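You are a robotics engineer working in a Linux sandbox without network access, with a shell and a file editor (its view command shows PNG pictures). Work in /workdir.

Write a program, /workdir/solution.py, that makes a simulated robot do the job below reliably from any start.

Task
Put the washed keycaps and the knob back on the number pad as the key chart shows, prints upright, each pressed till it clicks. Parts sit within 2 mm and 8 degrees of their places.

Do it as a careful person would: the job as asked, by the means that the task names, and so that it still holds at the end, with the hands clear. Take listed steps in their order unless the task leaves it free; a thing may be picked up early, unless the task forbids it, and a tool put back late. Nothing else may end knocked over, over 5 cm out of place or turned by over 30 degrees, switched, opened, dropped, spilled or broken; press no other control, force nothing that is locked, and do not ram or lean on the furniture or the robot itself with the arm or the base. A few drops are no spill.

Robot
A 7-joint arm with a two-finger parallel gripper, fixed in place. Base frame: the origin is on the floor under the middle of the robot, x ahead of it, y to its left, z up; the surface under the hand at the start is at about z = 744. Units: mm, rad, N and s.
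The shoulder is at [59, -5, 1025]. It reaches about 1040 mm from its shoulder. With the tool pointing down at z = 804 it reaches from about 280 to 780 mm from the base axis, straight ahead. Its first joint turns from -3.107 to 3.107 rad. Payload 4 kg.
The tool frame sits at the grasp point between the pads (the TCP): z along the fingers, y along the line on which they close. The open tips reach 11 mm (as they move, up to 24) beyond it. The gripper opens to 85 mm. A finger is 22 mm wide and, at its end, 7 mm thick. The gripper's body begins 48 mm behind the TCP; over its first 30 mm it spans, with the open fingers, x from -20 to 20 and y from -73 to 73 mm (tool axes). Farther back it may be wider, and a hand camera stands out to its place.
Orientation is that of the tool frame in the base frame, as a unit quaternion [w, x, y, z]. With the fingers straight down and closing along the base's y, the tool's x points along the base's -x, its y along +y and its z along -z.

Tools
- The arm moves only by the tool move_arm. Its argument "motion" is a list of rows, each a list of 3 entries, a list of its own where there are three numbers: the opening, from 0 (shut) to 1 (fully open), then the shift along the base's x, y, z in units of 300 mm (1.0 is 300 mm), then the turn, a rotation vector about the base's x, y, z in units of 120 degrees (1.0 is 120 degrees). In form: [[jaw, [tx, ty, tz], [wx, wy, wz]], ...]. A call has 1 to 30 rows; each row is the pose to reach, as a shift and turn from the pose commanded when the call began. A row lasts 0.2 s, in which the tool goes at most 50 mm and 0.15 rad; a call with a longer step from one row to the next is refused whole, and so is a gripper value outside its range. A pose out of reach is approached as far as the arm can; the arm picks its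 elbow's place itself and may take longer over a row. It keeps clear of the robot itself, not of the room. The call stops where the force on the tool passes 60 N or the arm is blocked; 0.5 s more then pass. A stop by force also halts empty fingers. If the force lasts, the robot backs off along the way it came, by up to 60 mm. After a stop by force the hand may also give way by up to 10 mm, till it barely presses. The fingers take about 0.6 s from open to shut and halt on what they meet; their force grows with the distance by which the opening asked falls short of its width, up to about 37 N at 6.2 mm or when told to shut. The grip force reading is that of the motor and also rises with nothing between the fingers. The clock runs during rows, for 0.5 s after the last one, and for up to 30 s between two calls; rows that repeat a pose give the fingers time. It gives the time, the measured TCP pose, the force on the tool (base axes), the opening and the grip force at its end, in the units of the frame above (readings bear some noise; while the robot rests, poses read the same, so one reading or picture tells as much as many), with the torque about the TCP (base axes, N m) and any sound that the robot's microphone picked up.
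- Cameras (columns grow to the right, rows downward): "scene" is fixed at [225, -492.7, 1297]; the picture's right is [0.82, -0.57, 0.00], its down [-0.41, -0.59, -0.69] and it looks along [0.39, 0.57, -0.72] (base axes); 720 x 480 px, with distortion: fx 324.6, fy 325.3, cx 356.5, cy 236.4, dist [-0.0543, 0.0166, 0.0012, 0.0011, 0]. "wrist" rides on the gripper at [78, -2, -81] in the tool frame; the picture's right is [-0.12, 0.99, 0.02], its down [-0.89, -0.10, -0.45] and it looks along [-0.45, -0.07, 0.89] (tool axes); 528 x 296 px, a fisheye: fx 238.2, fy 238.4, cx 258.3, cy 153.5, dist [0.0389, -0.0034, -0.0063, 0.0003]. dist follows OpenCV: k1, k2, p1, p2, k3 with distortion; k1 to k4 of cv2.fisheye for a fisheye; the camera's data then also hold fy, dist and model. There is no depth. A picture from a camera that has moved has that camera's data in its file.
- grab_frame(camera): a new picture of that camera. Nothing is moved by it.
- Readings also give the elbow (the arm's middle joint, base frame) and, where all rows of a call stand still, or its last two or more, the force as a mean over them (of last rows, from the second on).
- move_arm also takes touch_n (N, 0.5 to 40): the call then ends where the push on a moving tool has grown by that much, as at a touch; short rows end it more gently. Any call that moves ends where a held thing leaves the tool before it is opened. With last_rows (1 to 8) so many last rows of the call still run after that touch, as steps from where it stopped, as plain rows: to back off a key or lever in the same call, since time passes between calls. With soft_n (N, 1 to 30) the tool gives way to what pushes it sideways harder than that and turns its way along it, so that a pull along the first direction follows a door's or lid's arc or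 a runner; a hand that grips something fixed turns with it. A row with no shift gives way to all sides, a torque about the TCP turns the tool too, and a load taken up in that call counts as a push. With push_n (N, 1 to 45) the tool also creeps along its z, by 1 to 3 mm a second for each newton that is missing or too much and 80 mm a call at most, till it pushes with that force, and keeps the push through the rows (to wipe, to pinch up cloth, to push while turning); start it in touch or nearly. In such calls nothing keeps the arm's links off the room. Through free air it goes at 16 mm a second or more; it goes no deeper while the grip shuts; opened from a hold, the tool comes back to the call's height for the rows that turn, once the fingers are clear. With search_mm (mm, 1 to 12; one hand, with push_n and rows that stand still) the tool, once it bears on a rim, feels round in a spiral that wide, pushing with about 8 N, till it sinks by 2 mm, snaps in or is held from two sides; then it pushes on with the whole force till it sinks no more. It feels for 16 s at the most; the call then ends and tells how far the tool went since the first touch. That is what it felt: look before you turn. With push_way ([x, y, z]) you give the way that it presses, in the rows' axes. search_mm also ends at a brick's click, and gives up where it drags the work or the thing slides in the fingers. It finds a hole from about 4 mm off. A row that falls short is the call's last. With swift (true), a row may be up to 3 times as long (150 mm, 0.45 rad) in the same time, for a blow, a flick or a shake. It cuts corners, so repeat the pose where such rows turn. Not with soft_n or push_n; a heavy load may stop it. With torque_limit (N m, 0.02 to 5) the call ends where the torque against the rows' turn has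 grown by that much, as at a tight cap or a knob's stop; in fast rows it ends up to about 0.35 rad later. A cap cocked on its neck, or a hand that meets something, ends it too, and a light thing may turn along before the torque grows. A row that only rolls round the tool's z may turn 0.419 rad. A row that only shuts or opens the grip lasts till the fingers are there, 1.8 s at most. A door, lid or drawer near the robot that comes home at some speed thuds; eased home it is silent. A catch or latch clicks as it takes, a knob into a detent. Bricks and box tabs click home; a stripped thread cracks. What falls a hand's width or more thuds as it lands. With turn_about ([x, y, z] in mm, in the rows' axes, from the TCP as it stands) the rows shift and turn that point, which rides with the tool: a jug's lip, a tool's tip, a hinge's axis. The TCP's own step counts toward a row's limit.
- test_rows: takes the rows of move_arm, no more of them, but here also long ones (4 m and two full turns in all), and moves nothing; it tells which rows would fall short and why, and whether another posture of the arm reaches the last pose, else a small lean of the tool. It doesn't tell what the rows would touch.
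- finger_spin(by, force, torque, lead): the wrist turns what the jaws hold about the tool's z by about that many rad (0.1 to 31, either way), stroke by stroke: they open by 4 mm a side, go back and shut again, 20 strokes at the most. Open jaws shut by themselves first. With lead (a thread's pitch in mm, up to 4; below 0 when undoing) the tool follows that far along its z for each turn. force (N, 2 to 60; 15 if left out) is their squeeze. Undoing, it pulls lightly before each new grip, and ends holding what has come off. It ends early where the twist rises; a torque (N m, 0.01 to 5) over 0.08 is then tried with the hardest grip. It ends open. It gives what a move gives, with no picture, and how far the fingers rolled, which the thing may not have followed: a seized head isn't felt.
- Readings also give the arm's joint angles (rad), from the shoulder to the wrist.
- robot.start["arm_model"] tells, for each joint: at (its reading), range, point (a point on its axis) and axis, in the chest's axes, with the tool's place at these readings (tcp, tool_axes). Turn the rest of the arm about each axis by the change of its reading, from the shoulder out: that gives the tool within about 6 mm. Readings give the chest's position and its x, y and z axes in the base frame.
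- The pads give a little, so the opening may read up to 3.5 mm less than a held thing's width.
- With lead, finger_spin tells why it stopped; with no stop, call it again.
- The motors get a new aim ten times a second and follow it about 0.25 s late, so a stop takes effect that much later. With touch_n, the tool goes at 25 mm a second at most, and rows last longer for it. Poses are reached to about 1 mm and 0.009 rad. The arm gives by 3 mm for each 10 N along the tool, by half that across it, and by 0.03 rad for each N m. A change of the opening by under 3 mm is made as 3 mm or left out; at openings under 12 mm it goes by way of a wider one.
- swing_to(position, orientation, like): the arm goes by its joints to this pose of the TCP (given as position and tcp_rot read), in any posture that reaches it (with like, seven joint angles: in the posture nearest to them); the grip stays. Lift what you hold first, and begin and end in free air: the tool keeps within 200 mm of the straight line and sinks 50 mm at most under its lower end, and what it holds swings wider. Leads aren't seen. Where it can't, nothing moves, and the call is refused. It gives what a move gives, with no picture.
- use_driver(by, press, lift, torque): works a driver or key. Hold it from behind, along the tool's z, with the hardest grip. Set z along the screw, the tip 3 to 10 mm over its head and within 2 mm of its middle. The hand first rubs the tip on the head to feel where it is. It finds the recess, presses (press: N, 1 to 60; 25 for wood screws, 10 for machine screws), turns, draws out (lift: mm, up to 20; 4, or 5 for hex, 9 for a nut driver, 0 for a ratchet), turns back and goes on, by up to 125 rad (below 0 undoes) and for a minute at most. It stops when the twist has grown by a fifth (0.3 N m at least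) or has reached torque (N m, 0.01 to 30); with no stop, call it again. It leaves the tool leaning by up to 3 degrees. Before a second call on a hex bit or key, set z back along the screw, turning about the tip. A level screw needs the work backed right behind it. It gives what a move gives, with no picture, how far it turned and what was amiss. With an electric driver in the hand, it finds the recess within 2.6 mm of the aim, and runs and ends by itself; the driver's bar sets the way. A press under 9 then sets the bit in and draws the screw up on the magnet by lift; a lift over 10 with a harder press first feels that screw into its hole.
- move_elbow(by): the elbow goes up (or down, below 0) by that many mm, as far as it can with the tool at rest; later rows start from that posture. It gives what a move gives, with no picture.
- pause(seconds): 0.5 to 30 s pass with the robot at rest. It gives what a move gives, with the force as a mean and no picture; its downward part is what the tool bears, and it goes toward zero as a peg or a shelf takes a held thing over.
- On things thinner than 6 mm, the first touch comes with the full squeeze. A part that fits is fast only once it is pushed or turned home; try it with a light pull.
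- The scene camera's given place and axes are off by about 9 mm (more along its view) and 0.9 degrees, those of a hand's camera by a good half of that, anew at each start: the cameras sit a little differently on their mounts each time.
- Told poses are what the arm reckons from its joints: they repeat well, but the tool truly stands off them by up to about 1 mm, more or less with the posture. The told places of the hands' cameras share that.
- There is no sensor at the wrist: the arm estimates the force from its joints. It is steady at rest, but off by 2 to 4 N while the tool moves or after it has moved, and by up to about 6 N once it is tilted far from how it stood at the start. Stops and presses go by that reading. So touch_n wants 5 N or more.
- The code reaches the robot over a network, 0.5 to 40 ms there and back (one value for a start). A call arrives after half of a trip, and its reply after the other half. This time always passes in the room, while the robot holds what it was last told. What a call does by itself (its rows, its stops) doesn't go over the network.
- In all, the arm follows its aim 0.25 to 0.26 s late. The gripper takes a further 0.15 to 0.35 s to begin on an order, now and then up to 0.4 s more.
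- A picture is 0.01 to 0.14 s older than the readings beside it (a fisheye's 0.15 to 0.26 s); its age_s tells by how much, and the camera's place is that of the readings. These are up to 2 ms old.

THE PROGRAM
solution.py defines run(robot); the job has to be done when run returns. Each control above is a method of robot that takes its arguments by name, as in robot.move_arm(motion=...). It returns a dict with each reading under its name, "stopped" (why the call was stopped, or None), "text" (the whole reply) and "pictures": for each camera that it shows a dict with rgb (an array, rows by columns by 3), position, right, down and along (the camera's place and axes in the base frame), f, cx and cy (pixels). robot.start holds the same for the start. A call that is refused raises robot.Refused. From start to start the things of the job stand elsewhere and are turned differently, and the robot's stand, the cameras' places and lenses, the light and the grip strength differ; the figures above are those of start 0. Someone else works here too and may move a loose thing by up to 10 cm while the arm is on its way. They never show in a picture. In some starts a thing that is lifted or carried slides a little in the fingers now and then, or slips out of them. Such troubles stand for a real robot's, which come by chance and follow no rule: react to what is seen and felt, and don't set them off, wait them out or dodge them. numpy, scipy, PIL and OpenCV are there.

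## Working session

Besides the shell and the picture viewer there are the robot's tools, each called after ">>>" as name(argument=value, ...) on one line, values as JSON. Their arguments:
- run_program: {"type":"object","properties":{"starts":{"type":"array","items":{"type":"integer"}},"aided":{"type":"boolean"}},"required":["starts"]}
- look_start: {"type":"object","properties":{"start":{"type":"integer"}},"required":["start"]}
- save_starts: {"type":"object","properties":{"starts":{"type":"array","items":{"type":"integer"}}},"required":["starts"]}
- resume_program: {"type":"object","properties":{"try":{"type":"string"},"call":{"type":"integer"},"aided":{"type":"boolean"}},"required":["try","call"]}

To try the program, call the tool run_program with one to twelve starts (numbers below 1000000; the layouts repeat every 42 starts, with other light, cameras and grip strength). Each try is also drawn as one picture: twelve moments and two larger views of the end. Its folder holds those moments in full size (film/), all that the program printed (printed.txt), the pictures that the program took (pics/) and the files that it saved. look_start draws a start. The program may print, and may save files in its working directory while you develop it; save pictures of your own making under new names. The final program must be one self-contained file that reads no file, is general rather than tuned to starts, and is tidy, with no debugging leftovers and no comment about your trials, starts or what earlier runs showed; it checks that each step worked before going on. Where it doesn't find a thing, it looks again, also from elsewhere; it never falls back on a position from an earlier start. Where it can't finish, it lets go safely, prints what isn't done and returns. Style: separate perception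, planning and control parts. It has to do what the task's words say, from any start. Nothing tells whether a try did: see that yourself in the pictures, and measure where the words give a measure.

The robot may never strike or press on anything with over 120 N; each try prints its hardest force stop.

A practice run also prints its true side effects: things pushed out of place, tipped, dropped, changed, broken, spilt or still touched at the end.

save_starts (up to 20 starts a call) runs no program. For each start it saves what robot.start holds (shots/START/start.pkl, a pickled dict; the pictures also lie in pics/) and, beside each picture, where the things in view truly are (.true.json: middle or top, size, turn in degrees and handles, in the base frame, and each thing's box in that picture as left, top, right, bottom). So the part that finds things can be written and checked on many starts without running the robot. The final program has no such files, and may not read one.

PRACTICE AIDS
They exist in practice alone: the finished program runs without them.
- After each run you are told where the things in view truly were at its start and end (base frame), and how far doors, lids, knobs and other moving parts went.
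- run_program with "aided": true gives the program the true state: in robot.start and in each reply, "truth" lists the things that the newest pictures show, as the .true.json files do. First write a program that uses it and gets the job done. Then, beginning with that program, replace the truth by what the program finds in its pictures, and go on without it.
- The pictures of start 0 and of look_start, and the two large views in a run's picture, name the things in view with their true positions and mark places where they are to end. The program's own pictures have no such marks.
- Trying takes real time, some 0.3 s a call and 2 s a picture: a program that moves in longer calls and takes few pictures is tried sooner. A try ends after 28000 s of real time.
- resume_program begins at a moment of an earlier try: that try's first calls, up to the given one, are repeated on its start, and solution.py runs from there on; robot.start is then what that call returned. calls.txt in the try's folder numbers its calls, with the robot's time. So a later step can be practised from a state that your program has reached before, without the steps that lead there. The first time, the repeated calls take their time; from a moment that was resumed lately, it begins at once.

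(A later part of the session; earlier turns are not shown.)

```bash
cd /workdir && wc -l src/* && cat src/00_head.py src/10_view.py src/20_pad.py
```

```text
  157 src/00_head.py
  114 src/10_view.py
  128 src/20_pad.py
  362 src/30_parts.py
  374 src/40_plan.py
  564 src/50_control.py
   26 src/prints.txt
 1725 total
"""Put the keycaps and the knob back on the number pad.

Perception finds the mat, calibrates the hand camera on the pad's red stems and reads each cap by
fitting a model of its shape and print.  Planning chooses grips that the arm can reach at both ends.
Control takes a part by its top edge, sets it on its stem and presses it until it clicks.
Units are mm, rad and N in the base frame.
"""
from dataclasses import dataclass, replace
from functools import lru_cache, partial
from itertools import product

import cv2
import numpy as np
from scipy import ndimage
from scipy.interpolate import CubicSpline
from scipy.optimize import least_squares
from scipy.spatial.transform import Rotation
from scipy.special import ndtr

DEG = np.pi / 180
UP = np.array([0.0, 0.0, 1.0])
ROUGH_TABLE_Z = 744.0

# The number pad at full size; its true scale is measured.  Pad axes: x to the right, y to the top row.
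PITCH = 19.05
KEY_CHART = {  # print: column, row, width and height in key pitches
    "Num": (0, 0, 1, 1), "/": (1, 0, 1, 1), "x": (2, 0, 1, 1), "-": (3, 0, 1, 1),
    "7": (0, 1, 1, 1), "8": (1, 1, 1, 1), "9": (2, 1, 1, 1), "+": (3, 1.5, 1, 2),
    "4": (0, 2, 1, 1), "5": (1, 2, 1, 1), "6": (2, 2, 1, 1),
    "1": (0, 3, 1, 1), "2": (1, 3, 1, 1), "3": (2, 3, 1, 1), "Enter": (3, 3.5, 1, 2),
    "0": (0.5, 4, 2, 1), ".": (2, 4, 1, 1),
}
KNOB, SOCKET = "knob", "socket"
SEATS = {name: ((col - 1.5) * PITCH, (2 - row) * PITCH) for name, (col, row, _, _) in KEY_CHART.items()}
SEATS[KNOB] = (26.0, 69.0)
STEM_Z = 22.4  # middle of a red stem, over the mat
CAP_FOOT, CAP_TOP, CAP_HEIGHT = 18.1, 14.7, 11.0
KNOB_FOOT, KNOB_TOP, KNOB_HEIGHT = 20.0, 18.7, 14.5
CAP_HOME_Z, KNOB_HOME_Z = 32.0, 33.0  # the tops of parts that have clicked home
CLICK_TRAVEL = 1.3
CASE = ((-46.0, -56.0, 0.0), (46.0, 86.0, 16.0))
KEY_FIELD = ((-36.0, -45.5, 0.0), (36.0, 45.5, 25.0))
SHAFT = ((22.0, 65.0, 0.0), (30.0, 73.0, 28.0))
BRACKETS = [((x, y, 0.0), (x + 25, y + 25, 9.0)) for x in (-52.0, 27.0) for y in (-62.0, 67.0)]
PAD_BOXES = (CASE, KEY_FIELD, SHAFT, *BRACKETS)
MAT_X, MAT_Y = (-329.0, 329.0), (-124.0, 154.0)

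#PRINTS
# Finger axes are the tool's, with the origin between the finger tips.
TIP_REACH = 24.0  # from the TCP to the tips of nearly shut fingers
FULL_GAP, FINGER_HALF = 85.0, 11.0
FINGERS_DOWN = np.diag([1.0, -1.0, -1.0])


def turn(vector):
    return Rotation.from_rotvec(vector).as_matrix()


def turn_z(angle):
    c, s = np.cos(angle), np.sin(angle)
    return np.array([[c, -s, 0.0], [s, c, 0.0], [0.0, 0.0, 1.0]])


def turn_between(start, end):
    return Rotation.from_matrix(end @ start.T).as_rotvec()


def way(angle):
    return np.array([np.cos(angle), np.sin(angle), 0.0])


def wrap(angle, period=2 * np.pi):
    return (angle + period / 2) % period - period / 2


def at_height(point, z):
    return np.array([point[0], point[1], z])


def level_distance(a, b):
    return float(np.hypot(a[0] - b[0], a[1] - b[1]))


@dataclass
class Pose:
    """Where the finger tips are, and the tool's axes.  The camera stands out along the tool's x."""
    tip: np.ndarray
    axes: np.ndarray

    @classmethod
    def of(cls, tip, heading, lean=(0, 0, 0)):
        return cls(np.asarray(tip, float), turn(lean) @ turn_z(heading) @ FINGERS_DOWN)

    @classmethod
    def read(cls, reading):
        w, x, y, z = reading["tcp_rot"]
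        axes = Rotation.from_quat([x, y, z, w]).as_matrix()
        return cls(np.array(reading["position"]) + TIP_REACH * axes[:, 2], axes)

    @property
    def lean(self):
        axis = np.cross(-UP, self.axes[:, 2])
        return axis / (np.linalg.norm(axis) + 1e-12) * np.arccos(np.clip(-self.axes[2, 2], -1, 1))

    @property
    def heading(self):
        camera_side = turn(-self.lean) @ self.axes[:, 0]
        return float(np.arctan2(camera_side[1], camera_side[0]))

    @property
    def tcp(self):
        return self.tip - TIP_REACH * self.axes[:, 2]

    def world(self, points):
        return np.asarray(points, float) @ self.axes.T + self.tip

    def local(self, points):
        return (np.asarray(points, float) - self.tip) @ self.axes

    def moved(self, shift=(0, 0, 0), twist=(0, 0, 0)):
        return Pose(self.tip + shift, turn(twist) @ self.axes)

    def at_height(self, z):
        return Pose(at_height(self.tip, z), self.axes)


def box_points(box, step=np.inf):
    """A box's corners, and points all through it about a step apart."""
    ticks = [np.linspace(low, high, 2 + int((high - low) / step)) for low, high in np.transpose(box)]
    return np.stack(np.meshgrid(*ticks), -1).reshape(-1, 3)


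def least_distance(beyond):
    """The least distance of points from a box, given how far each is beyond its faces along each axis."""
    return float((np.linalg.norm(np.maximum(beyond, 0), axis=-1) + np.minimum(beyond.max(-1), 0)).min())


def box_distance(points, box):
    return least_distance(np.maximum(np.array(box[0]) - points, points - np.array(box[1])))


def drawn_back(gap):
    """How far the finger tips draw back at an opening."""
    return 57.5 - np.sqrt(57.5 ** 2 - (gap / 2 - 5.5) ** 2)


@lru_cache(maxsize=None)
def hand_blocks(gap):
    """Points on the blocks that make up the fingers and the gripper's body, in finger axes."""
    inner = gap / 2
    finger = [box_points(((-FINGER_HALF, inner, -38), (FINGER_HALF, inner + 7.5, 0)), 4),
              box_points(((-8, inner + 7, -38), (8, inner + 15, -16)), 6),
              box_points(((-20, inner + 1, -60), (20, inner + 34, -38)), 8),
              box_points(((-20, 0, -84), (20, 73, -62)), 12)]
    return [points * [1, side, 1] - drawn_back(gap) * UP for points in finger for side in (1, -1)]


# ======================================================================================================
# Perception
# ======================================================================================================

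class View:
    """A picture with its camera.  `mount` corrects the told place and axes (shift and turn in camera axes)."""

    def __init__(self, picture, mount=(0.0,) * 6):
        self.rgb = np.asarray(picture["rgb"], np.float32)
        self.focal = np.array([picture["f"], picture.get("fy", picture["f"])])
        self.middle = np.array([picture["cx"], picture["cy"]])
        self.dist = np.asarray(picture.get("dist", np.zeros(5)), float)
        self.fisheye = picture.get("model") == "fisheye"
        self.told_place = np.asarray(picture["position"], float)
        axes = np.array([picture["right"], picture["down"], picture["along"]], float).T
        self.told_axes = Rotation.from_matrix(axes).as_matrix()
        self.clear = np.ones(self.rgb.shape[:2], bool)
        self.correct(mount)

    def correct(self, mount):
        self.place = self.told_place + self.told_axes @ np.asarray(mount[:3])
        self.axes = self.told_axes @ turn(mount[3:])
        return self

    def in_axes_of(self, pose):
        self.place, self.axes = pose.local(self.place), pose.axes.T @ self.axes
        return self

    def _stretch(self, square):
        k = self.dist
        if self.fisheye:
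            return 1 + square * (k[0] + square * (k[1] + square * (k[2] + square * k[3])))
        square = np.minimum(square, 3.0)
        return 1 + square * (k[0] + square * (k[1] + square * k[4]))

    def project(self, points):
        local = (np.asarray(points, float) - self.place) @ self.axes
        off_axis = np.hypot(local[..., 0], local[..., 1]) + 1e-9
        if self.fisheye:
            radius = np.minimum(np.arctan2(off_axis, local[..., 2]), 1.45)
        else:
            radius = off_axis / np.maximum(local[..., 2], 1.0)
        radius = radius * self._stretch(radius ** 2)
        return local[..., :2] * (radius / off_axis)[..., None] * self.focal + self.middle

    def rays(self, pixels):
        flat = (np.asarray(pixels, float) - self.middle) / self.focal
        seen = np.linalg.norm(flat, axis=-1) + 1e-9
        radius = seen
        for _ in range(8):
            radius = seen / self._stretch(np.minimum(radius ** 2, 2.1))
        angle = radius if self.fisheye else np.arctan(radius)
        return np.concatenate([flat * (np.sin(angle) / seen)[..., None], np.cos(angle)[..., None]], -1) @ self.axes.T

    def on_level(self, pixels, z):
        rays = self.rays(pixels)
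        return self.place + rays * ((z - self.place[2]) / np.minimum(rays[..., 2], -1e-3))[..., None]

    def sample(self, image, points):
        """The values of an image of this view at a grid of points; 0 outside the picture."""
        pixels = np.clip(self.project(points), -99, 9999).astype(np.float32)
        return cv2.remap(image.astype(np.float32), pixels[..., 0], pixels[..., 1], cv2.INTER_LINEAR)

    def outline(self, points):
        """The mask of the pixels that a convex body covers."""
        corners = cv2.convexHull(np.int32(np.round(self.project(points) * 16)))
        return cv2.fillConvexPoly(np.zeros(self.clear.shape, np.uint8), corners, 1, shift=4) > 0

    def hide_hand(self, pose, gap):
        """Leave out the pixels that show the hand or lie outside the lens's circle."""
        rows, columns = np.indices(self.clear.shape)
        self.clear = np.hypot(columns - self.middle[0], rows - self.middle[1]) < 0.47 * self.clear.shape[1]
        for points in hand_blocks(round(gap, 1)):
            self.clear &= ~ndimage.binary_dilation(self.outline(pose.world(points)), iterations=2)
        return self

    def blueness(self, blur=1.0):
        smooth = cv2.GaussianBlur(self.rgb, (0, 0), blur)
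        return np.log((smooth[..., 2] + 4) / (smooth[..., 0] + 4))


def level_grid(middle, half, step):
    ticks = np.arange(-half, half + step / 2, step)
    x, y = np.meshgrid(ticks, ticks)
    return np.stack([x, y, np.zeros_like(x)], -1) + middle


def guess_pad_places(view, step=5.0):
    """Where the pad may be, the likeliest first: the widest gap in each large blue patch at table height."""
    grid = level_grid((ROUGH_TABLE_Z + 10) * UP, 1150, step)
    blueness = view.sample(view.blueness() + 9, grid) - 9
    guesses = []
    for level in np.arange(-0.2, 0.8, 0.1):
        blue = ndimage.binary_opening(blueness > level, iterations=2)
        labels, count = ndimage.label(blue)
        for label in range(1, count + 1):
            patch = labels == label
            if not 30000 < patch.sum() * step ** 2 < 260000:
                continue
            outline = cv2.convexHull(np.argwhere(patch)[:, ::-1].astype(np.int32))
            hull = cv2.fillConvexPoly(np.zeros(blue.shape, np.uint8), outline, 1) > 0
            depth = ndimage.gaussian_filter(ndimage.distance_transform_edt(hull & ~blue) * step, 3)
            has_gap = 20 < depth.max() < 60
            place = grid[np.unravel_index(depth.argmax(), depth.shape)] if has_gap else grid[hull].mean(0)
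            if 300 < np.hypot(*place[:2]) < 900:
                merit = np.median(blueness[patch]) + 2 * patch.sum() / hull.sum() + has_gap * depth.max() / 30
                guesses.append((merit, at_height(place, ROUGH_TABLE_Z)))
    places = []
    for _, place in sorted(guesses, key=lambda guess: -guess[0]):
        if all(level_distance(place, other) > 80 for other in places):
            places.append(place)
    return places


@dataclass
class Pad:
    """The number pad: the point on the mat under the middle of its keys, its turn and its scale."""
    origin: np.ndarray
    yaw: float
    scale: float

    @property
    def axes(self):
        return turn_z(self.yaw)

    def world(self, points):
        return np.asarray(points, float) * self.scale @ self.axes.T + self.origin

    def local(self, points):
        return (np.asarray(points, float) - self.origin) @ self.axes / self.scale

    def inside_mat(self, points):
        """How far inside the mat's rim points lie."""
        x, y = np.moveaxis(self.local(points)[..., :2], -1, 0)
        return np.min([x - MAT_X[0], MAT_X[1] - x, y - MAT_Y[0], MAT_Y[1] - y], axis=0)

    def beside_case(self, point):
        """How far from the pad's case a point lies, seen from above."""
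        return max(box_distance(at_height(self.local(point), 0), CASE), 0)

    def stems(self, names=KEY_CHART):
        return self.world(np.reshape([(*SEATS[name], STEM_Z) for name in names], (-1, 3)))


def red_spots(view):
    """The middles of the small red spots in a view, in pixels."""
    smooth = cv2.GaussianBlur(view.rgb, (0, 0), 0.7)
    red = (smooth[..., 0] - smooth[..., 1:].max(-1)) / (smooth[..., 0] + 10)
    cast = cv2.medianBlur(np.uint8(np.clip(red * 200 + 100, 0, 255)), 25) / 200 - 0.5
    red = (red - cast) / (1 - cast) * view.clear
    labels, count = ndimage.label(red > 0.3)
    sizes = np.bincount(labels.ravel(), minlength=count + 1)
    cut = set(labels[~ndimage.binary_erosion(view.clear, iterations=2)])
    chosen = [label for label in range(1, count + 1) if 4 <= sizes[label] <= 250 and label not in cut]
    weight = np.clip((red - 0.15) / 0.3, 0, 1)
    middles = ndimage.center_of_mass(weight, ndimage.grey_dilation(labels, 3), chosen)
    return np.reshape(middles, (-1, 2))[:, ::-1]


def find_pad(view, mat_z, bare=KEY_CHART):
    """Match the pattern of the bare stems to the red spots of one view; None if it isn't there."""
    spots = view.on_level(red_spots(view), mat_z + STEM_Z) @ [1, 1j, 0]
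    model = np.array([complex(*SEATS[name]) for name in bare])
    best, best_merit = None, max(0.65 * len(bare), 6.5)
    for a, b in np.argwhere(np.triu(abs(abs(spots[:, None] - spots) / PITCH - 1) < 0.25)):
        for i, j in np.argwhere(abs(abs(model[:, None] - model) - PITCH) < 0.1):
            factor = (spots[b] - spots[a]) / (model[j] - model[i])
            misses = abs((model - model[i])[:, None] * factor + spots[a] - spots)
            merit = np.clip(1 - (misses.min(1) / 6) ** 2, 0, 1).sum()
            if merit > best_merit:
                found = misses.min(1) < 6
                best, best_merit = np.polyfit(model[found], spots[misses.argmin(1)[found]], 1), merit
    if best is None:
        return None
    return Pad(np.array([best[1].real, best[1].imag, mat_z]), float(np.angle(best[0])), abs(best[0]))


def match_stems(view, stems, within):
    """Which of these stems the view shows within some mm of where they are expected, and at which pixels."""
    pixels = red_spots(view)
    if not len(pixels) or not len(stems):
        return np.zeros(0, int), np.zeros((0, 2))
    misses = np.linalg.norm(stems[:, None] - view.on_level(pixels, stems[0, 2]), axis=-1)
    found = np.flatnonzero(misses.min(1) < within)
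    return found, pixels[misses.argmin(1)[found]]


def key_level_grid(margin, step):
    """Points level with the switches that cover the pad and a margin around it, in pad axes."""
    x, y = np.meshgrid(*(np.arange(low - margin, high + margin, step) for low, high in np.transpose(CASE)[:2]))
    return np.stack([x, y, np.full_like(x, KEY_FIELD[1][2])], -1)


@dataclass
class PadView:
    """A view of the whole pad, with the hand's pose and where the pad stood."""
    view: View
    hand: Pose
    pad: Pad

    def again(self, view):
        """The same for a later view from that pose, in which the pad may have shifted; None if it doesn't show it."""
        pattern = self.view.sample(self.view.rgb.mean(-1), self.pad.world(key_level_grid(0, 0.5)))
        grey, grid, matches = view.rgb.mean(-1), key_level_grid(20, 0.5), []
        for spin in np.arange(-10, 10.1, 0.5) * DEG:
            pad = replace(self.pad, yaw=self.pad.yaw + spin)
            likenesses = cv2.matchTemplate(view.sample(grey, pad.world(grid)), pattern, cv2.TM_CCOEFF_NORMED)
            _, likeness, _, (column, row) = cv2.minMaxLoc(likenesses)
            matches.append((likeness, replace(pad, origin=pad.world([column / 2 - 20, row / 2 - 20, 0]))))
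        likeness, pad = max(matches, key=lambda match: match[0])
        log('  again', round(likeness, 2), self.pad.local(pad.origin), round((pad.yaw - self.pad.yaw) / DEG, 1)) #DEV
        return PadView(view, self.hand, pad) if likeness > 0.5 else None


def calibrate(views, pad, felt_z=None):
    """Solve for the pad and the hand camera's mount together; None if the views disagree.

    Each view may stand a little off its told place.  `felt_z` is the mat's height as the fingers found it.
    """
    sightings = []
    for view in views:
        rough = find_pad(view, pad.origin[2])
        if rough is not None:
            sightings.append((view, *match_stems(view, rough.stems(), 3.0)))
    if len(sightings) < len(views) - 2:
        return None

    def misses(x):
        stems, mount, strays = Pad(x[:3], x[3], x[4]).stems(), x[5:11], x[11:].reshape(-1, 3)
        seen = [(view.correct(mount).project(stems[found] + stray) - pixels).ravel() / 0.15
                for (view, found, pixels), stray in zip(sightings, strays)]
        felt = [] if felt_z is None else [(x[2] - felt_z) / 0.05]
        return np.concatenate(seen + [mount[:3] / 8, mount[3:] / (0.8 * DEG), strays.ravel() / 0.3, felt])

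    first = np.r_[pad.origin, pad.yaw, pad.scale, np.zeros(6 + 3 * len(sightings))]
    result = least_squares(misses, first, loss="soft_l1", f_scale=2, x_scale="jac")
    log('calib', len(sightings), result.x[:3], round(result.x[3] / DEG, 2), round(result.x[4], 4), result.x[5:8], result.x[8:11] / DEG, 'res', np.percentile(abs(result.fun), 90).round(2), abs(result.x[11:]).max().round(2)) #DEV
    if np.percentile(abs(result.fun), 90) > 5 or abs(result.x[11:]).max() > 2.5:
        return None
    return Pad(result.x[:3], result.x[3], result.x[4]), result.x[5:11]
```

```bash
cd /workdir && cat src/40_plan.py
```

```text
# ======================================================================================================
# Planning
# ======================================================================================================

# Every other row goes first, so that the fingers have room beside most caps.
ORDER = ["-", "+", "Enter", "x", "/", "Num", "6", "5", "4", ".", "0", "7", "8", "9", "1", "2", "3", KNOB]
CARRY_HEIGHT, TRAVEL_HEIGHT, SEARCH_HEIGHT = 28.0, 49.0, 68.0  # of the finger tips over the mat
ROLL_LIMIT, LEAN_LIMIT = 160 * DEG, 52 * DEG
SPARE_GAP, SQUEEZE, RELEASE_GAP = 8.0, 4.0, 5.5  # how far the fingers are asked to stand off a part, or in it
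EDGE_DEPTH = 2.4  # of a grip on a cap's top edge, with which it fits in between others
CAMERA_BOX = ((55.0, -28.0, -140.0), (112.0, 28.0, -85.0))
WRIST_BOX = ((-65.0, -50.0, -330.0), (90.0, 50.0, -130.0))
HAND_CORNERS = np.vstack([box_points(CAMERA_BOX), box_points(WRIST_BOX), [[0, 73, -60], [0, -73, -60]]])


@dataclass
class Grip:
    """A hold on a part: the part in finger axes, its width between the pads, and how much of its side they cover."""
    held: Part
    width: float
    cover: float

    @classmethod
    def on(cls, part, side, pitch, reach, aside):
        """The camera stands at the angle `side` about the part's z and the hand leans about the closing line by
        `pitch`.  The tips go `reach` mm past the part's middle and stand `aside` mm towards the camera."""
        axes = turn_z(side) @ turn([0, -pitch, 0]) @ FINGERS_DOWN
        top = axes[2] * part.height / 2 - [aside, 0, reach]
        depths = np.linspace(0, part.height, 23)[:, None]
        sizes = part.size(depths).T
        lengths, widths = sizes[::-1] if round(side / (np.pi / 2)) % 2 else sizes
        along = np.outer(lengths, np.linspace(-0.5, 0.5, 11))
        points = top - depths[..., None] * axes[2] + along[..., None] * (way(side) @ axes)
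        covered = (abs(points[..., 0]) < FINGER_HALF) & (points[..., 2] < 0.01)
        width = widths[covered.any(1)].max(initial=widths[0])
        cover = covered.mean() * max(lengths[-1] / (2 * FINGER_HALF), 1)
        return cls(replace(part, top=top - drawn_back(width) * UP, axes=axes.T), width, cover)

    @property
    def opening(self):
        return self.width + SPARE_GAP * (2 if self.held.vague else 1)

    def fits(self, gap):
        """Whether the fingers hold the part if they have closed to this gap."""
        if self.held.vague:
            return 7 < gap < np.linalg.norm(self.held.size(self.held.height)) + 1
        return -3.0 < gap - self.width < 2.5

    def sunk(self, gap):
        """How far a cap has slid down the pads if they have followed its tapered sides to this gap."""
        return 0.0 if self.held.name == KNOB else 2.0 * max(self.width - gap, 0)

    def pose(self, part):
        axes = part.axes @ self.held.axes.T
        return Pose(part.top - axes @ self.held.top, axes)


def grips_on(part, pitches, reaches, asides):
    """The grips with these figures that come more or less from above."""
    sides = np.arange(0, 360, 45 if part.name == KNOB else 90) * DEG
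    grips = []
    for side, pitch in product(sides, np.array(pitches) * DEG):
        axes = Grip.on(part, side, pitch, 0, 0).pose(part).axes
        if -axes[2, 2] > np.cos(LEAN_LIMIT) and abs(axes[2, 1]) < 0.45:
            grips += [Grip.on(part, side, pitch, *place) for place in product(reaches, asides)]
    return grips


@dataclass
class Move:
    """Take a part with a grip and set it down as `end`, which is on its stem if `seats` is set."""
    part: Part
    grip: Grip
    end: Part
    seats: bool = False


class ArmModel:
    """What the arm reaches, and how it gives under a load."""
    JOINT_STIFFNESS = 9e5  # N mm per rad
    TOOL_GIVE = 0.3  # mm per N

    def __init__(self, start):
        model, chest, chest_axes = start["arm_model"], np.array(start["chest position"]), np.array(start["chest axes"])
        self.angles = np.array(model["at"])
        self.points = np.array(model["point"]) @ chest_axes + chest
        self.axes = np.array(model["axis"]) @ chest_axes
        self.shoulder = at_height(self.points[0], self.points[1, 2])
        self.span = np.linalg.norm(np.diff(self.points[1::2], axis=0), axis=1).sum()
        self.hand = np.linalg.norm(np.array(model["tcp"]) @ chest_axes + chest - self.points[5]) + TIP_REACH

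    def wrist(self, pose):
        return pose.tip - self.hand * pose.axes[:, 2]

    def bearing(self, point):
        return float(np.arctan2(point[1] - self.shoulder[1], point[0] - self.shoulder[0]))

    def roll(self, pose):
        """About the last joint's angle with the elbow up: 0 with the camera on the far side."""
        return wrap(pose.heading - self.bearing(self.wrist(pose)))

    def reaches(self, pose):
        return np.linalg.norm(self.wrist(pose) - self.shoulder) < self.span - 6 and abs(self.roll(pose)) < ROLL_LIMIT

    def give(self, angles, tip, force):
        """The shift and twist by which the aim has to lead the finger tips for them to push with this force."""
        rotation, offset = np.eye(3), np.zeros(3)
        shift, twist = self.TOOL_GIVE * force * [0.5, 0.5, 1], np.zeros(3)
        for point, axis, change in zip(self.points, self.axes, np.array(angles) - self.angles):
            point, axis = rotation @ point + offset, rotation @ axis
            lever = np.cross(axis, tip - point)
            bend = lever @ force / self.JOINT_STIFFNESS
            shift, twist = shift + bend * lever, twist + bend * axis
            rotation, offset = turn(axis * change) @ rotation, turn(axis * change) @ (offset - point) + point
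        return shift, twist


class Scene:
    """What is known of the pad and the parts."""

    def __init__(self):
        self.pad = None
        self.loose = []
        self.seated = []
        self.astray = False  # a part may lie anywhere and anyhow, also on top of the keys
        self.failed_grabs = []  # where the fingers didn't get hold of a part, and their pose

    @property
    def missing(self):
        return [name for name in ORDER if name not in self.seated]

    def loose_beside(self, part):
        return [other for other in self.loose if part.distance(other.middle[None]) > 3]

    def others(self, part):
        return self.loose_beside(part) + [home_pose(self.pad, name) for name in self.seated]

    def forget(self, part):
        self.loose = self.loose_beside(part)

    def on_pad(self, part):
        return self.pad.local(part.middle)[2] > CASE[1][2]

    def failed_grabs_at(self, part):
        return [pose for spot, pose in self.failed_grabs if level_distance(part.middle, spot) < 8]

    def remember(self, *parts):
        """Note where parts lie.  A vague one doesn't replace one that was seen well, and isn't noted where the
        fingers have found nothing three times."""
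        for part in sorted(parts, key=lambda part: part.vague):
            beside = self.loose_beside(part)
            if not part.vague or len(beside) == len(self.loose) and len(self.failed_grabs_at(part)) < 3:
                self.loose = [part] + beside

    def missed(self, part, pose):
        """Note a failed grab.  A vague part on the pad has to be looked for anew."""
        self.failed_grabs.append((part.middle, pose))
        self.forget(part)
        if not (part.vague and self.on_pad(part)):
            self.remember(part)

    def taken(self, part):
        self.failed_grabs = [(spot, pose) for spot, pose in self.failed_grabs if level_distance(part.middle, spot) > 20]
        self.forget(part)
        self.astray = False

    def seat(self, name):
        self.seated.append(name)
        self.loose = [part for part in self.loose if part.name != name]

    def floor_z(self, point):
        """The height of what lies under a point: the mat, the pad or a seated part."""
        local = at_height(self.pad.local(point), 1)
        tops = [self.pad.world(box[1])[2] for box in (CASE, KEY_FIELD) if box_distance(local, box) < 0]
        homes = [home_pose(self.pad, name) for name in self.seated]
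        tops += [home.top[2] for home in homes if home.distance(at_height(point, home.top[2])[None]) < 3.5]
        return max(tops, default=self.pad.origin[2])

    def perches(self, name):
        """The places beside a cap's seat where it can stand on seated caps, turned as it has to be."""
        home = home_pose(self.pad, name)
        seated = [home_pose(self.pad, other) for other in self.seated if other != KNOB]
        steps = [self.pad.axes @ way(angle * DEG) * PITCH * self.pad.scale for angle in (0, 90, 180, 270)]
        return [home.moved(step + home.height * UP) for step in steps
                if all(any(cap.distance(corner[None] + step) < 1 for cap in seated) for corner in home.ring(0))]


class Planner:
    """Chooses viewpoints, ways and moves."""

    def __init__(self, scene, model, camera):
        self.scene = scene
        self.model = model
        self.camera = camera  # a view of the hand camera in finger axes

    @property
    def pad(self):
        return self.scene.pad

    # ---- room ----

    @property
    def travel_z(self):
        return self.pad.world((SEARCH_HEIGHT if self.scene.astray else TRAVEL_HEIGHT) * UP)[2]

    def raised(self, pose):
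        return pose.at_height(max(self.travel_z, pose.tip[2]))

    def chart_clearance(self, pose):
        """How far the hand stays in front of the key chart, which leans back from behind the mat."""
        local = (pose.world(HAND_CORNERS) - self.pad.origin) @ self.pad.axes
        return float((MAT_Y[1] - 4 + 0.5 * local[:, 2] - local[:, 1]).min())

    def clearance(self, pose, gap, parts):
        """The least distance from the hand to the mat, the pad and these parts."""
        points = pose.world(np.vstack(hand_blocks(round(gap)) + [HAND_CORNERS]))
        points = points[points[:, 2] < max(self.travel_z, pose.tip[2] + 5)]
        return min([points[:, 2].min() - self.pad.origin[2]]
                   + [box_distance(self.pad.local(points), box) for box in PAD_BOXES]
                   + [part.distance(points) for part in parts if level_distance(part.top, pose.tip) < 120])

    def possible(self, pose):
        return self.model.reaches(pose) and self.model.reaches(self.raised(pose)) and self.chart_clearance(pose) > 0

    def free_spot(self, near, others, room=35.0):
        """A clear, well reachable place on the mat, close to the given one."""
        x, y = np.meshgrid(np.arange(MAT_X[0] + 50, MAT_X[1] - 50, 6), np.arange(MAT_Y[0] + 35, MAT_Y[1] - 60, 6))
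        local = np.stack([x.ravel(), y.ravel(), 0 * x.ravel()], 1)
        spots = self.pad.world(local)
        free = np.array([box_distance(point, CASE) - 15 for point in local])
        for part in others:
            free = np.minimum(free, np.linalg.norm((spots - part.top)[:, :2], axis=1) - part.size(0).max() * 0.7)
        stretch = np.linalg.norm((spots - self.model.shoulder)[:, :2], axis=1) - (self.model.span - 25 - room)
        cost = np.linalg.norm((spots - near)[:, :2], axis=1) + 20 * (np.maximum(room - free, 0) + np.maximum(stretch, 0))
        return spots[cost.argmin()]

    # ---- ways and viewpoints ----

    def line(self, start, end, step=33.0):
        """Poses from one to another; the wrist turns the way that its range allows and keeps off the chart."""
        model = self.model
        swing = model.roll(end) - model.roll(start) + wrap(model.bearing(model.wrist(end)) - model.bearing(model.wrist(start)))
        angle = abs(swing) + np.linalg.norm(end.lean - start.lean)
        count = int(max(np.linalg.norm(end.tip - start.tip) / step, angle / 0.14)) + 1
        poses = []
        for share in np.arange(1, count) / count:
            pose = Pose.of(start.tip + share * (end.tip - start.tip), start.heading + share * swing,
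                           start.lean + share * (end.lean - start.lean))
            if self.pad is not None and self.chart_clearance(start) > -3:
                pose = pose.moved(min(self.chart_clearance(pose), 0) * self.pad.axes[:, 1])
            poses.append(pose)
        return poses + [end]

    def route(self, start, end):
        """Up, across and down."""
        over_start, over_end = self.raised(start), self.raised(end)
        rise = self.line(start, over_start, 15) if over_start.tip[2] > start.tip[2] + 1 else []
        fall = self.line(over_end, end, 12) if over_end.tip[2] > end.tip[2] else []
        return rise + self.line(over_start, over_end) + fall

    def laden_route(self, start, end):
        """The way for a held part: low where there is nothing high, so that it can't fall far."""
        def lifted(pose):
            low = self.pad.beside_case(pose.tip) > 55 and pose.axes[2, 2] < -0.95
            return pose.at_height(max(low_z, pose.tip[2])) if low else self.raised(pose)

        low_z = self.pad.origin[2] + CARRY_HEIGHT
        if level_distance(start.tip, end.tip) < 1.3 * PITCH and start.tip[2] > max(low_z, end.tip[2] - 3):
            over_start, over_end = (pose.at_height(start.tip[2] + 4) for pose in (start, end))
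            return [over_start] * 2 + self.line(over_start, over_end, 11) + [over_end] + self.line(over_end, end, 6)
        over_start, over_end = lifted(start), lifted(end)
        across = [lifted(pose) for pose in self.line(start.at_height(low_z), end.at_height(low_z), 26)]
        return self.line(start, over_start, 15) + [over_start] + across + [over_end] + self.line(over_end, end, 12)

    def viewpoint(self, target, heading, height=0.0, lean=0.0, pixel=(0, 55)):
        """A pose near this heading that shows the target at a pixel, counted from the middle of the picture's top."""
        sight = self.camera.rays(np.add(pixel, [self.camera.middle[0], 0]))
        z = max(self.pad.origin[2] + height, self.travel_z)
        outward = np.cross(way(self.model.bearing(target)), UP)
        options = product(range(-180, 180, 15), (0, 8, 16, 24, 32))
        for swing, extra in sorted(options, key=lambda option: abs(option[0]) + 4 * option[1]):
            pose = Pose.of(target, heading + swing * DEG, (lean + extra * DEG) * outward)
            pose, ray = pose.moved(-pose.axes @ self.camera.place), pose.axes @ sight
            pose = pose.moved((z - pose.tip[2]) / ray[2] * ray)
            if self.possible(pose):
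                return pose
        return None

    # ---- moves ----

    def options(self, part, grips, ends, now):
        """The moves with these grips and ends that the arm can make, the best first; no failed grab is repeated."""
        options, failed = [], self.scene.failed_grabs_at(part)
        for grip in grips:
            take = grip.pose(part)
            untried = all(abs(take.axes[:, 1] @ pose.axes[:, 1]) < np.cos(20 * DEG) for pose in failed)
            for end in ends if untried and self.possible(take) else []:
                put = grip.pose(end)
                if -put.axes[2, 2] > np.cos(LEAN_LIMIT) and self.possible(put):
                    rolls = np.array([self.model.roll(pose) for pose in (now, take, put)])
                    cost = (0.2 * abs(np.diff(rolls)).sum() + 2 * np.maximum(abs(rolls[1:]) - 2.3, 0).sum()
                            + 12 * max(np.linalg.norm(take.lean), np.linalg.norm(put.lean))
                            + 0.25 * abs(grip.held.middle[0]) + 0.1 * (grip.held.middle[2] + grip.width) - 8 * grip.cover)
                    options.append((cost, Move(part, grip, end)))
        return [move for _, move in sorted(options, key=lambda option: option[0])]

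    def first_with_room(self, moves, to_take=1.5, to_put=1.0):
        """The first of these moves of a part that leaves the hand so many mm of room at both ends; or None."""
        others = self.scene.others(moves[0].part) if moves else []
        for move in moves:
            grip = move.grip
            if (self.clearance(grip.pose(move.end), grip.width + RELEASE_GAP, others) > to_put
                    and self.clearance(grip.pose(move.part), grip.opening, others) > to_take):
                return move
        return None

    def next_move(self, part, now):
        """A move that brings a part nearer to its seat, by way of a handier place if it lies awkwardly; or None."""
        if part.vague:
            return self.freeing_move(part, now)
        homeward = self.homeward_move(part, now) if part.tilt < 3 * DEG else None
        return homeward or self.handier_move(part, now) or self.freeing_move(part, now)

    def homeward_move(self, part, now):
        """A part goes to its stem in a firm grip if the fingers have room there.
        Else it is stood on a neighbour, and from there taken by its top edge."""
        seat, others, round_part = home_pose(self.pad, part.name, CLICK_TRAVEL), self.scene.others(part), part.name == KNOB
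        reaches, asides = np.array([0.2, 0.1, 0.0]) * part.height, [0] if round_part else [0, -3, 3]
        firm = grips_on(part, (0, 4, 8, 12), reaches, asides)
        perches = self.scene.perches(part.name)
        if any(self.clearance(grip.pose(seat), grip.width + RELEASE_GAP, others) > 1
               for grip in grips_on(seat, [0], reaches, asides)):
            seats = [seat.moved(twist=spin * DEG * UP) for spin in range(0, 360, 45 if round_part else 360)]
            moves = self.options(part, firm, seats, now)
            move = (round_part and self.first_with_room(moves, to_put=3.0)) or self.first_with_room(moves)
        elif any(np.linalg.norm(perch.top - part.top) < 6 for perch in perches):
            by_edge = grips_on(part, [0], [EDGE_DEPTH - part.height / 2], [0])
            over_seat = home_pose(self.pad, part.name, EDGE_DEPTH + 0.5)
            move = self.first_with_room(self.options(part, by_edge, [over_seat], now), to_put=0.0)
        else:
            inmost = sorted(perches, key=lambda perch: level_distance(perch.top, self.pad.origin))[:1]
            return self.first_with_room(self.options(part, firm, inmost, now))
        return move and replace(move, seats=True)

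    def handier_move(self, part, now):
        """A move to a free place on the mat that leaves the part upright, or at least nearer to that."""
        overturned = part.tilt > 1
        spot = self.free_spot(part.top, self.scene.others(part), 60 if overturned else 35)
        reaches = np.array([0.2, 0.0, -0.15, -0.28]) * part.height
        grips = grips_on(part, range(-180, 180, 6), reaches, (0, -4, 4, -8, 8))
        for tilt in [0, 20 * DEG, 35 * DEG, part.side_tilt, part.side_tilt + 12 * DEG, np.pi] if overturned else [0]:
            attitudes = product({tilt, -tilt}, (0, -90, 90, 180) if overturned else (0, -90, 90))
            ends = [part.resting(spot, self.pad.axes @ turn([0, lean, 0]) @ turn_z(yaw * DEG))
                    for lean, yaw in attitudes]
            steady = [end for end in ends if end.middle[2] - spot[2] < 14]
            move = self.first_with_room(self.options(part, grips, steady, now), to_take=1.2, to_put=0.5)
            if move is not None:
                return move
        return None

    def freeing_move(self, part, now):
        """A move from a tight or unclear place to the free mat, in whatever hold the fingers get from above.
        They close square to the part unless they can go much deeper another way."""
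        spot = self.free_spot(part.top, self.scene.others(part), 50)
        moves = []
        for yaw, bonus in ((part.edge_yaw, 0.4), (self.pad.yaw, 0.1), (part.edge_yaw + 45 * DEG, 0.0)):
            lump = replace(part, vague=True).resting(at_height(part.middle, part.corners()[:, 2].min()), turn_z(yaw))
            grips = grips_on(lump, (0, 12, 24), np.arange(-1, 0.41, 0.05) * part.height, (0, -3, 3, -6, 6))
            ends = [lump.resting(spot, self.pad.axes @ turn_z(spin * DEG)) for spin in (0, -90, 90)]
            move = self.first_with_room(self.options(lump, grips, ends, now), to_take=0.2, to_put=0.5)
            moves.append((move.grip.cover + bonus if move else -1, move))
        return max(moves, key=lambda option: option[0])[1]
```

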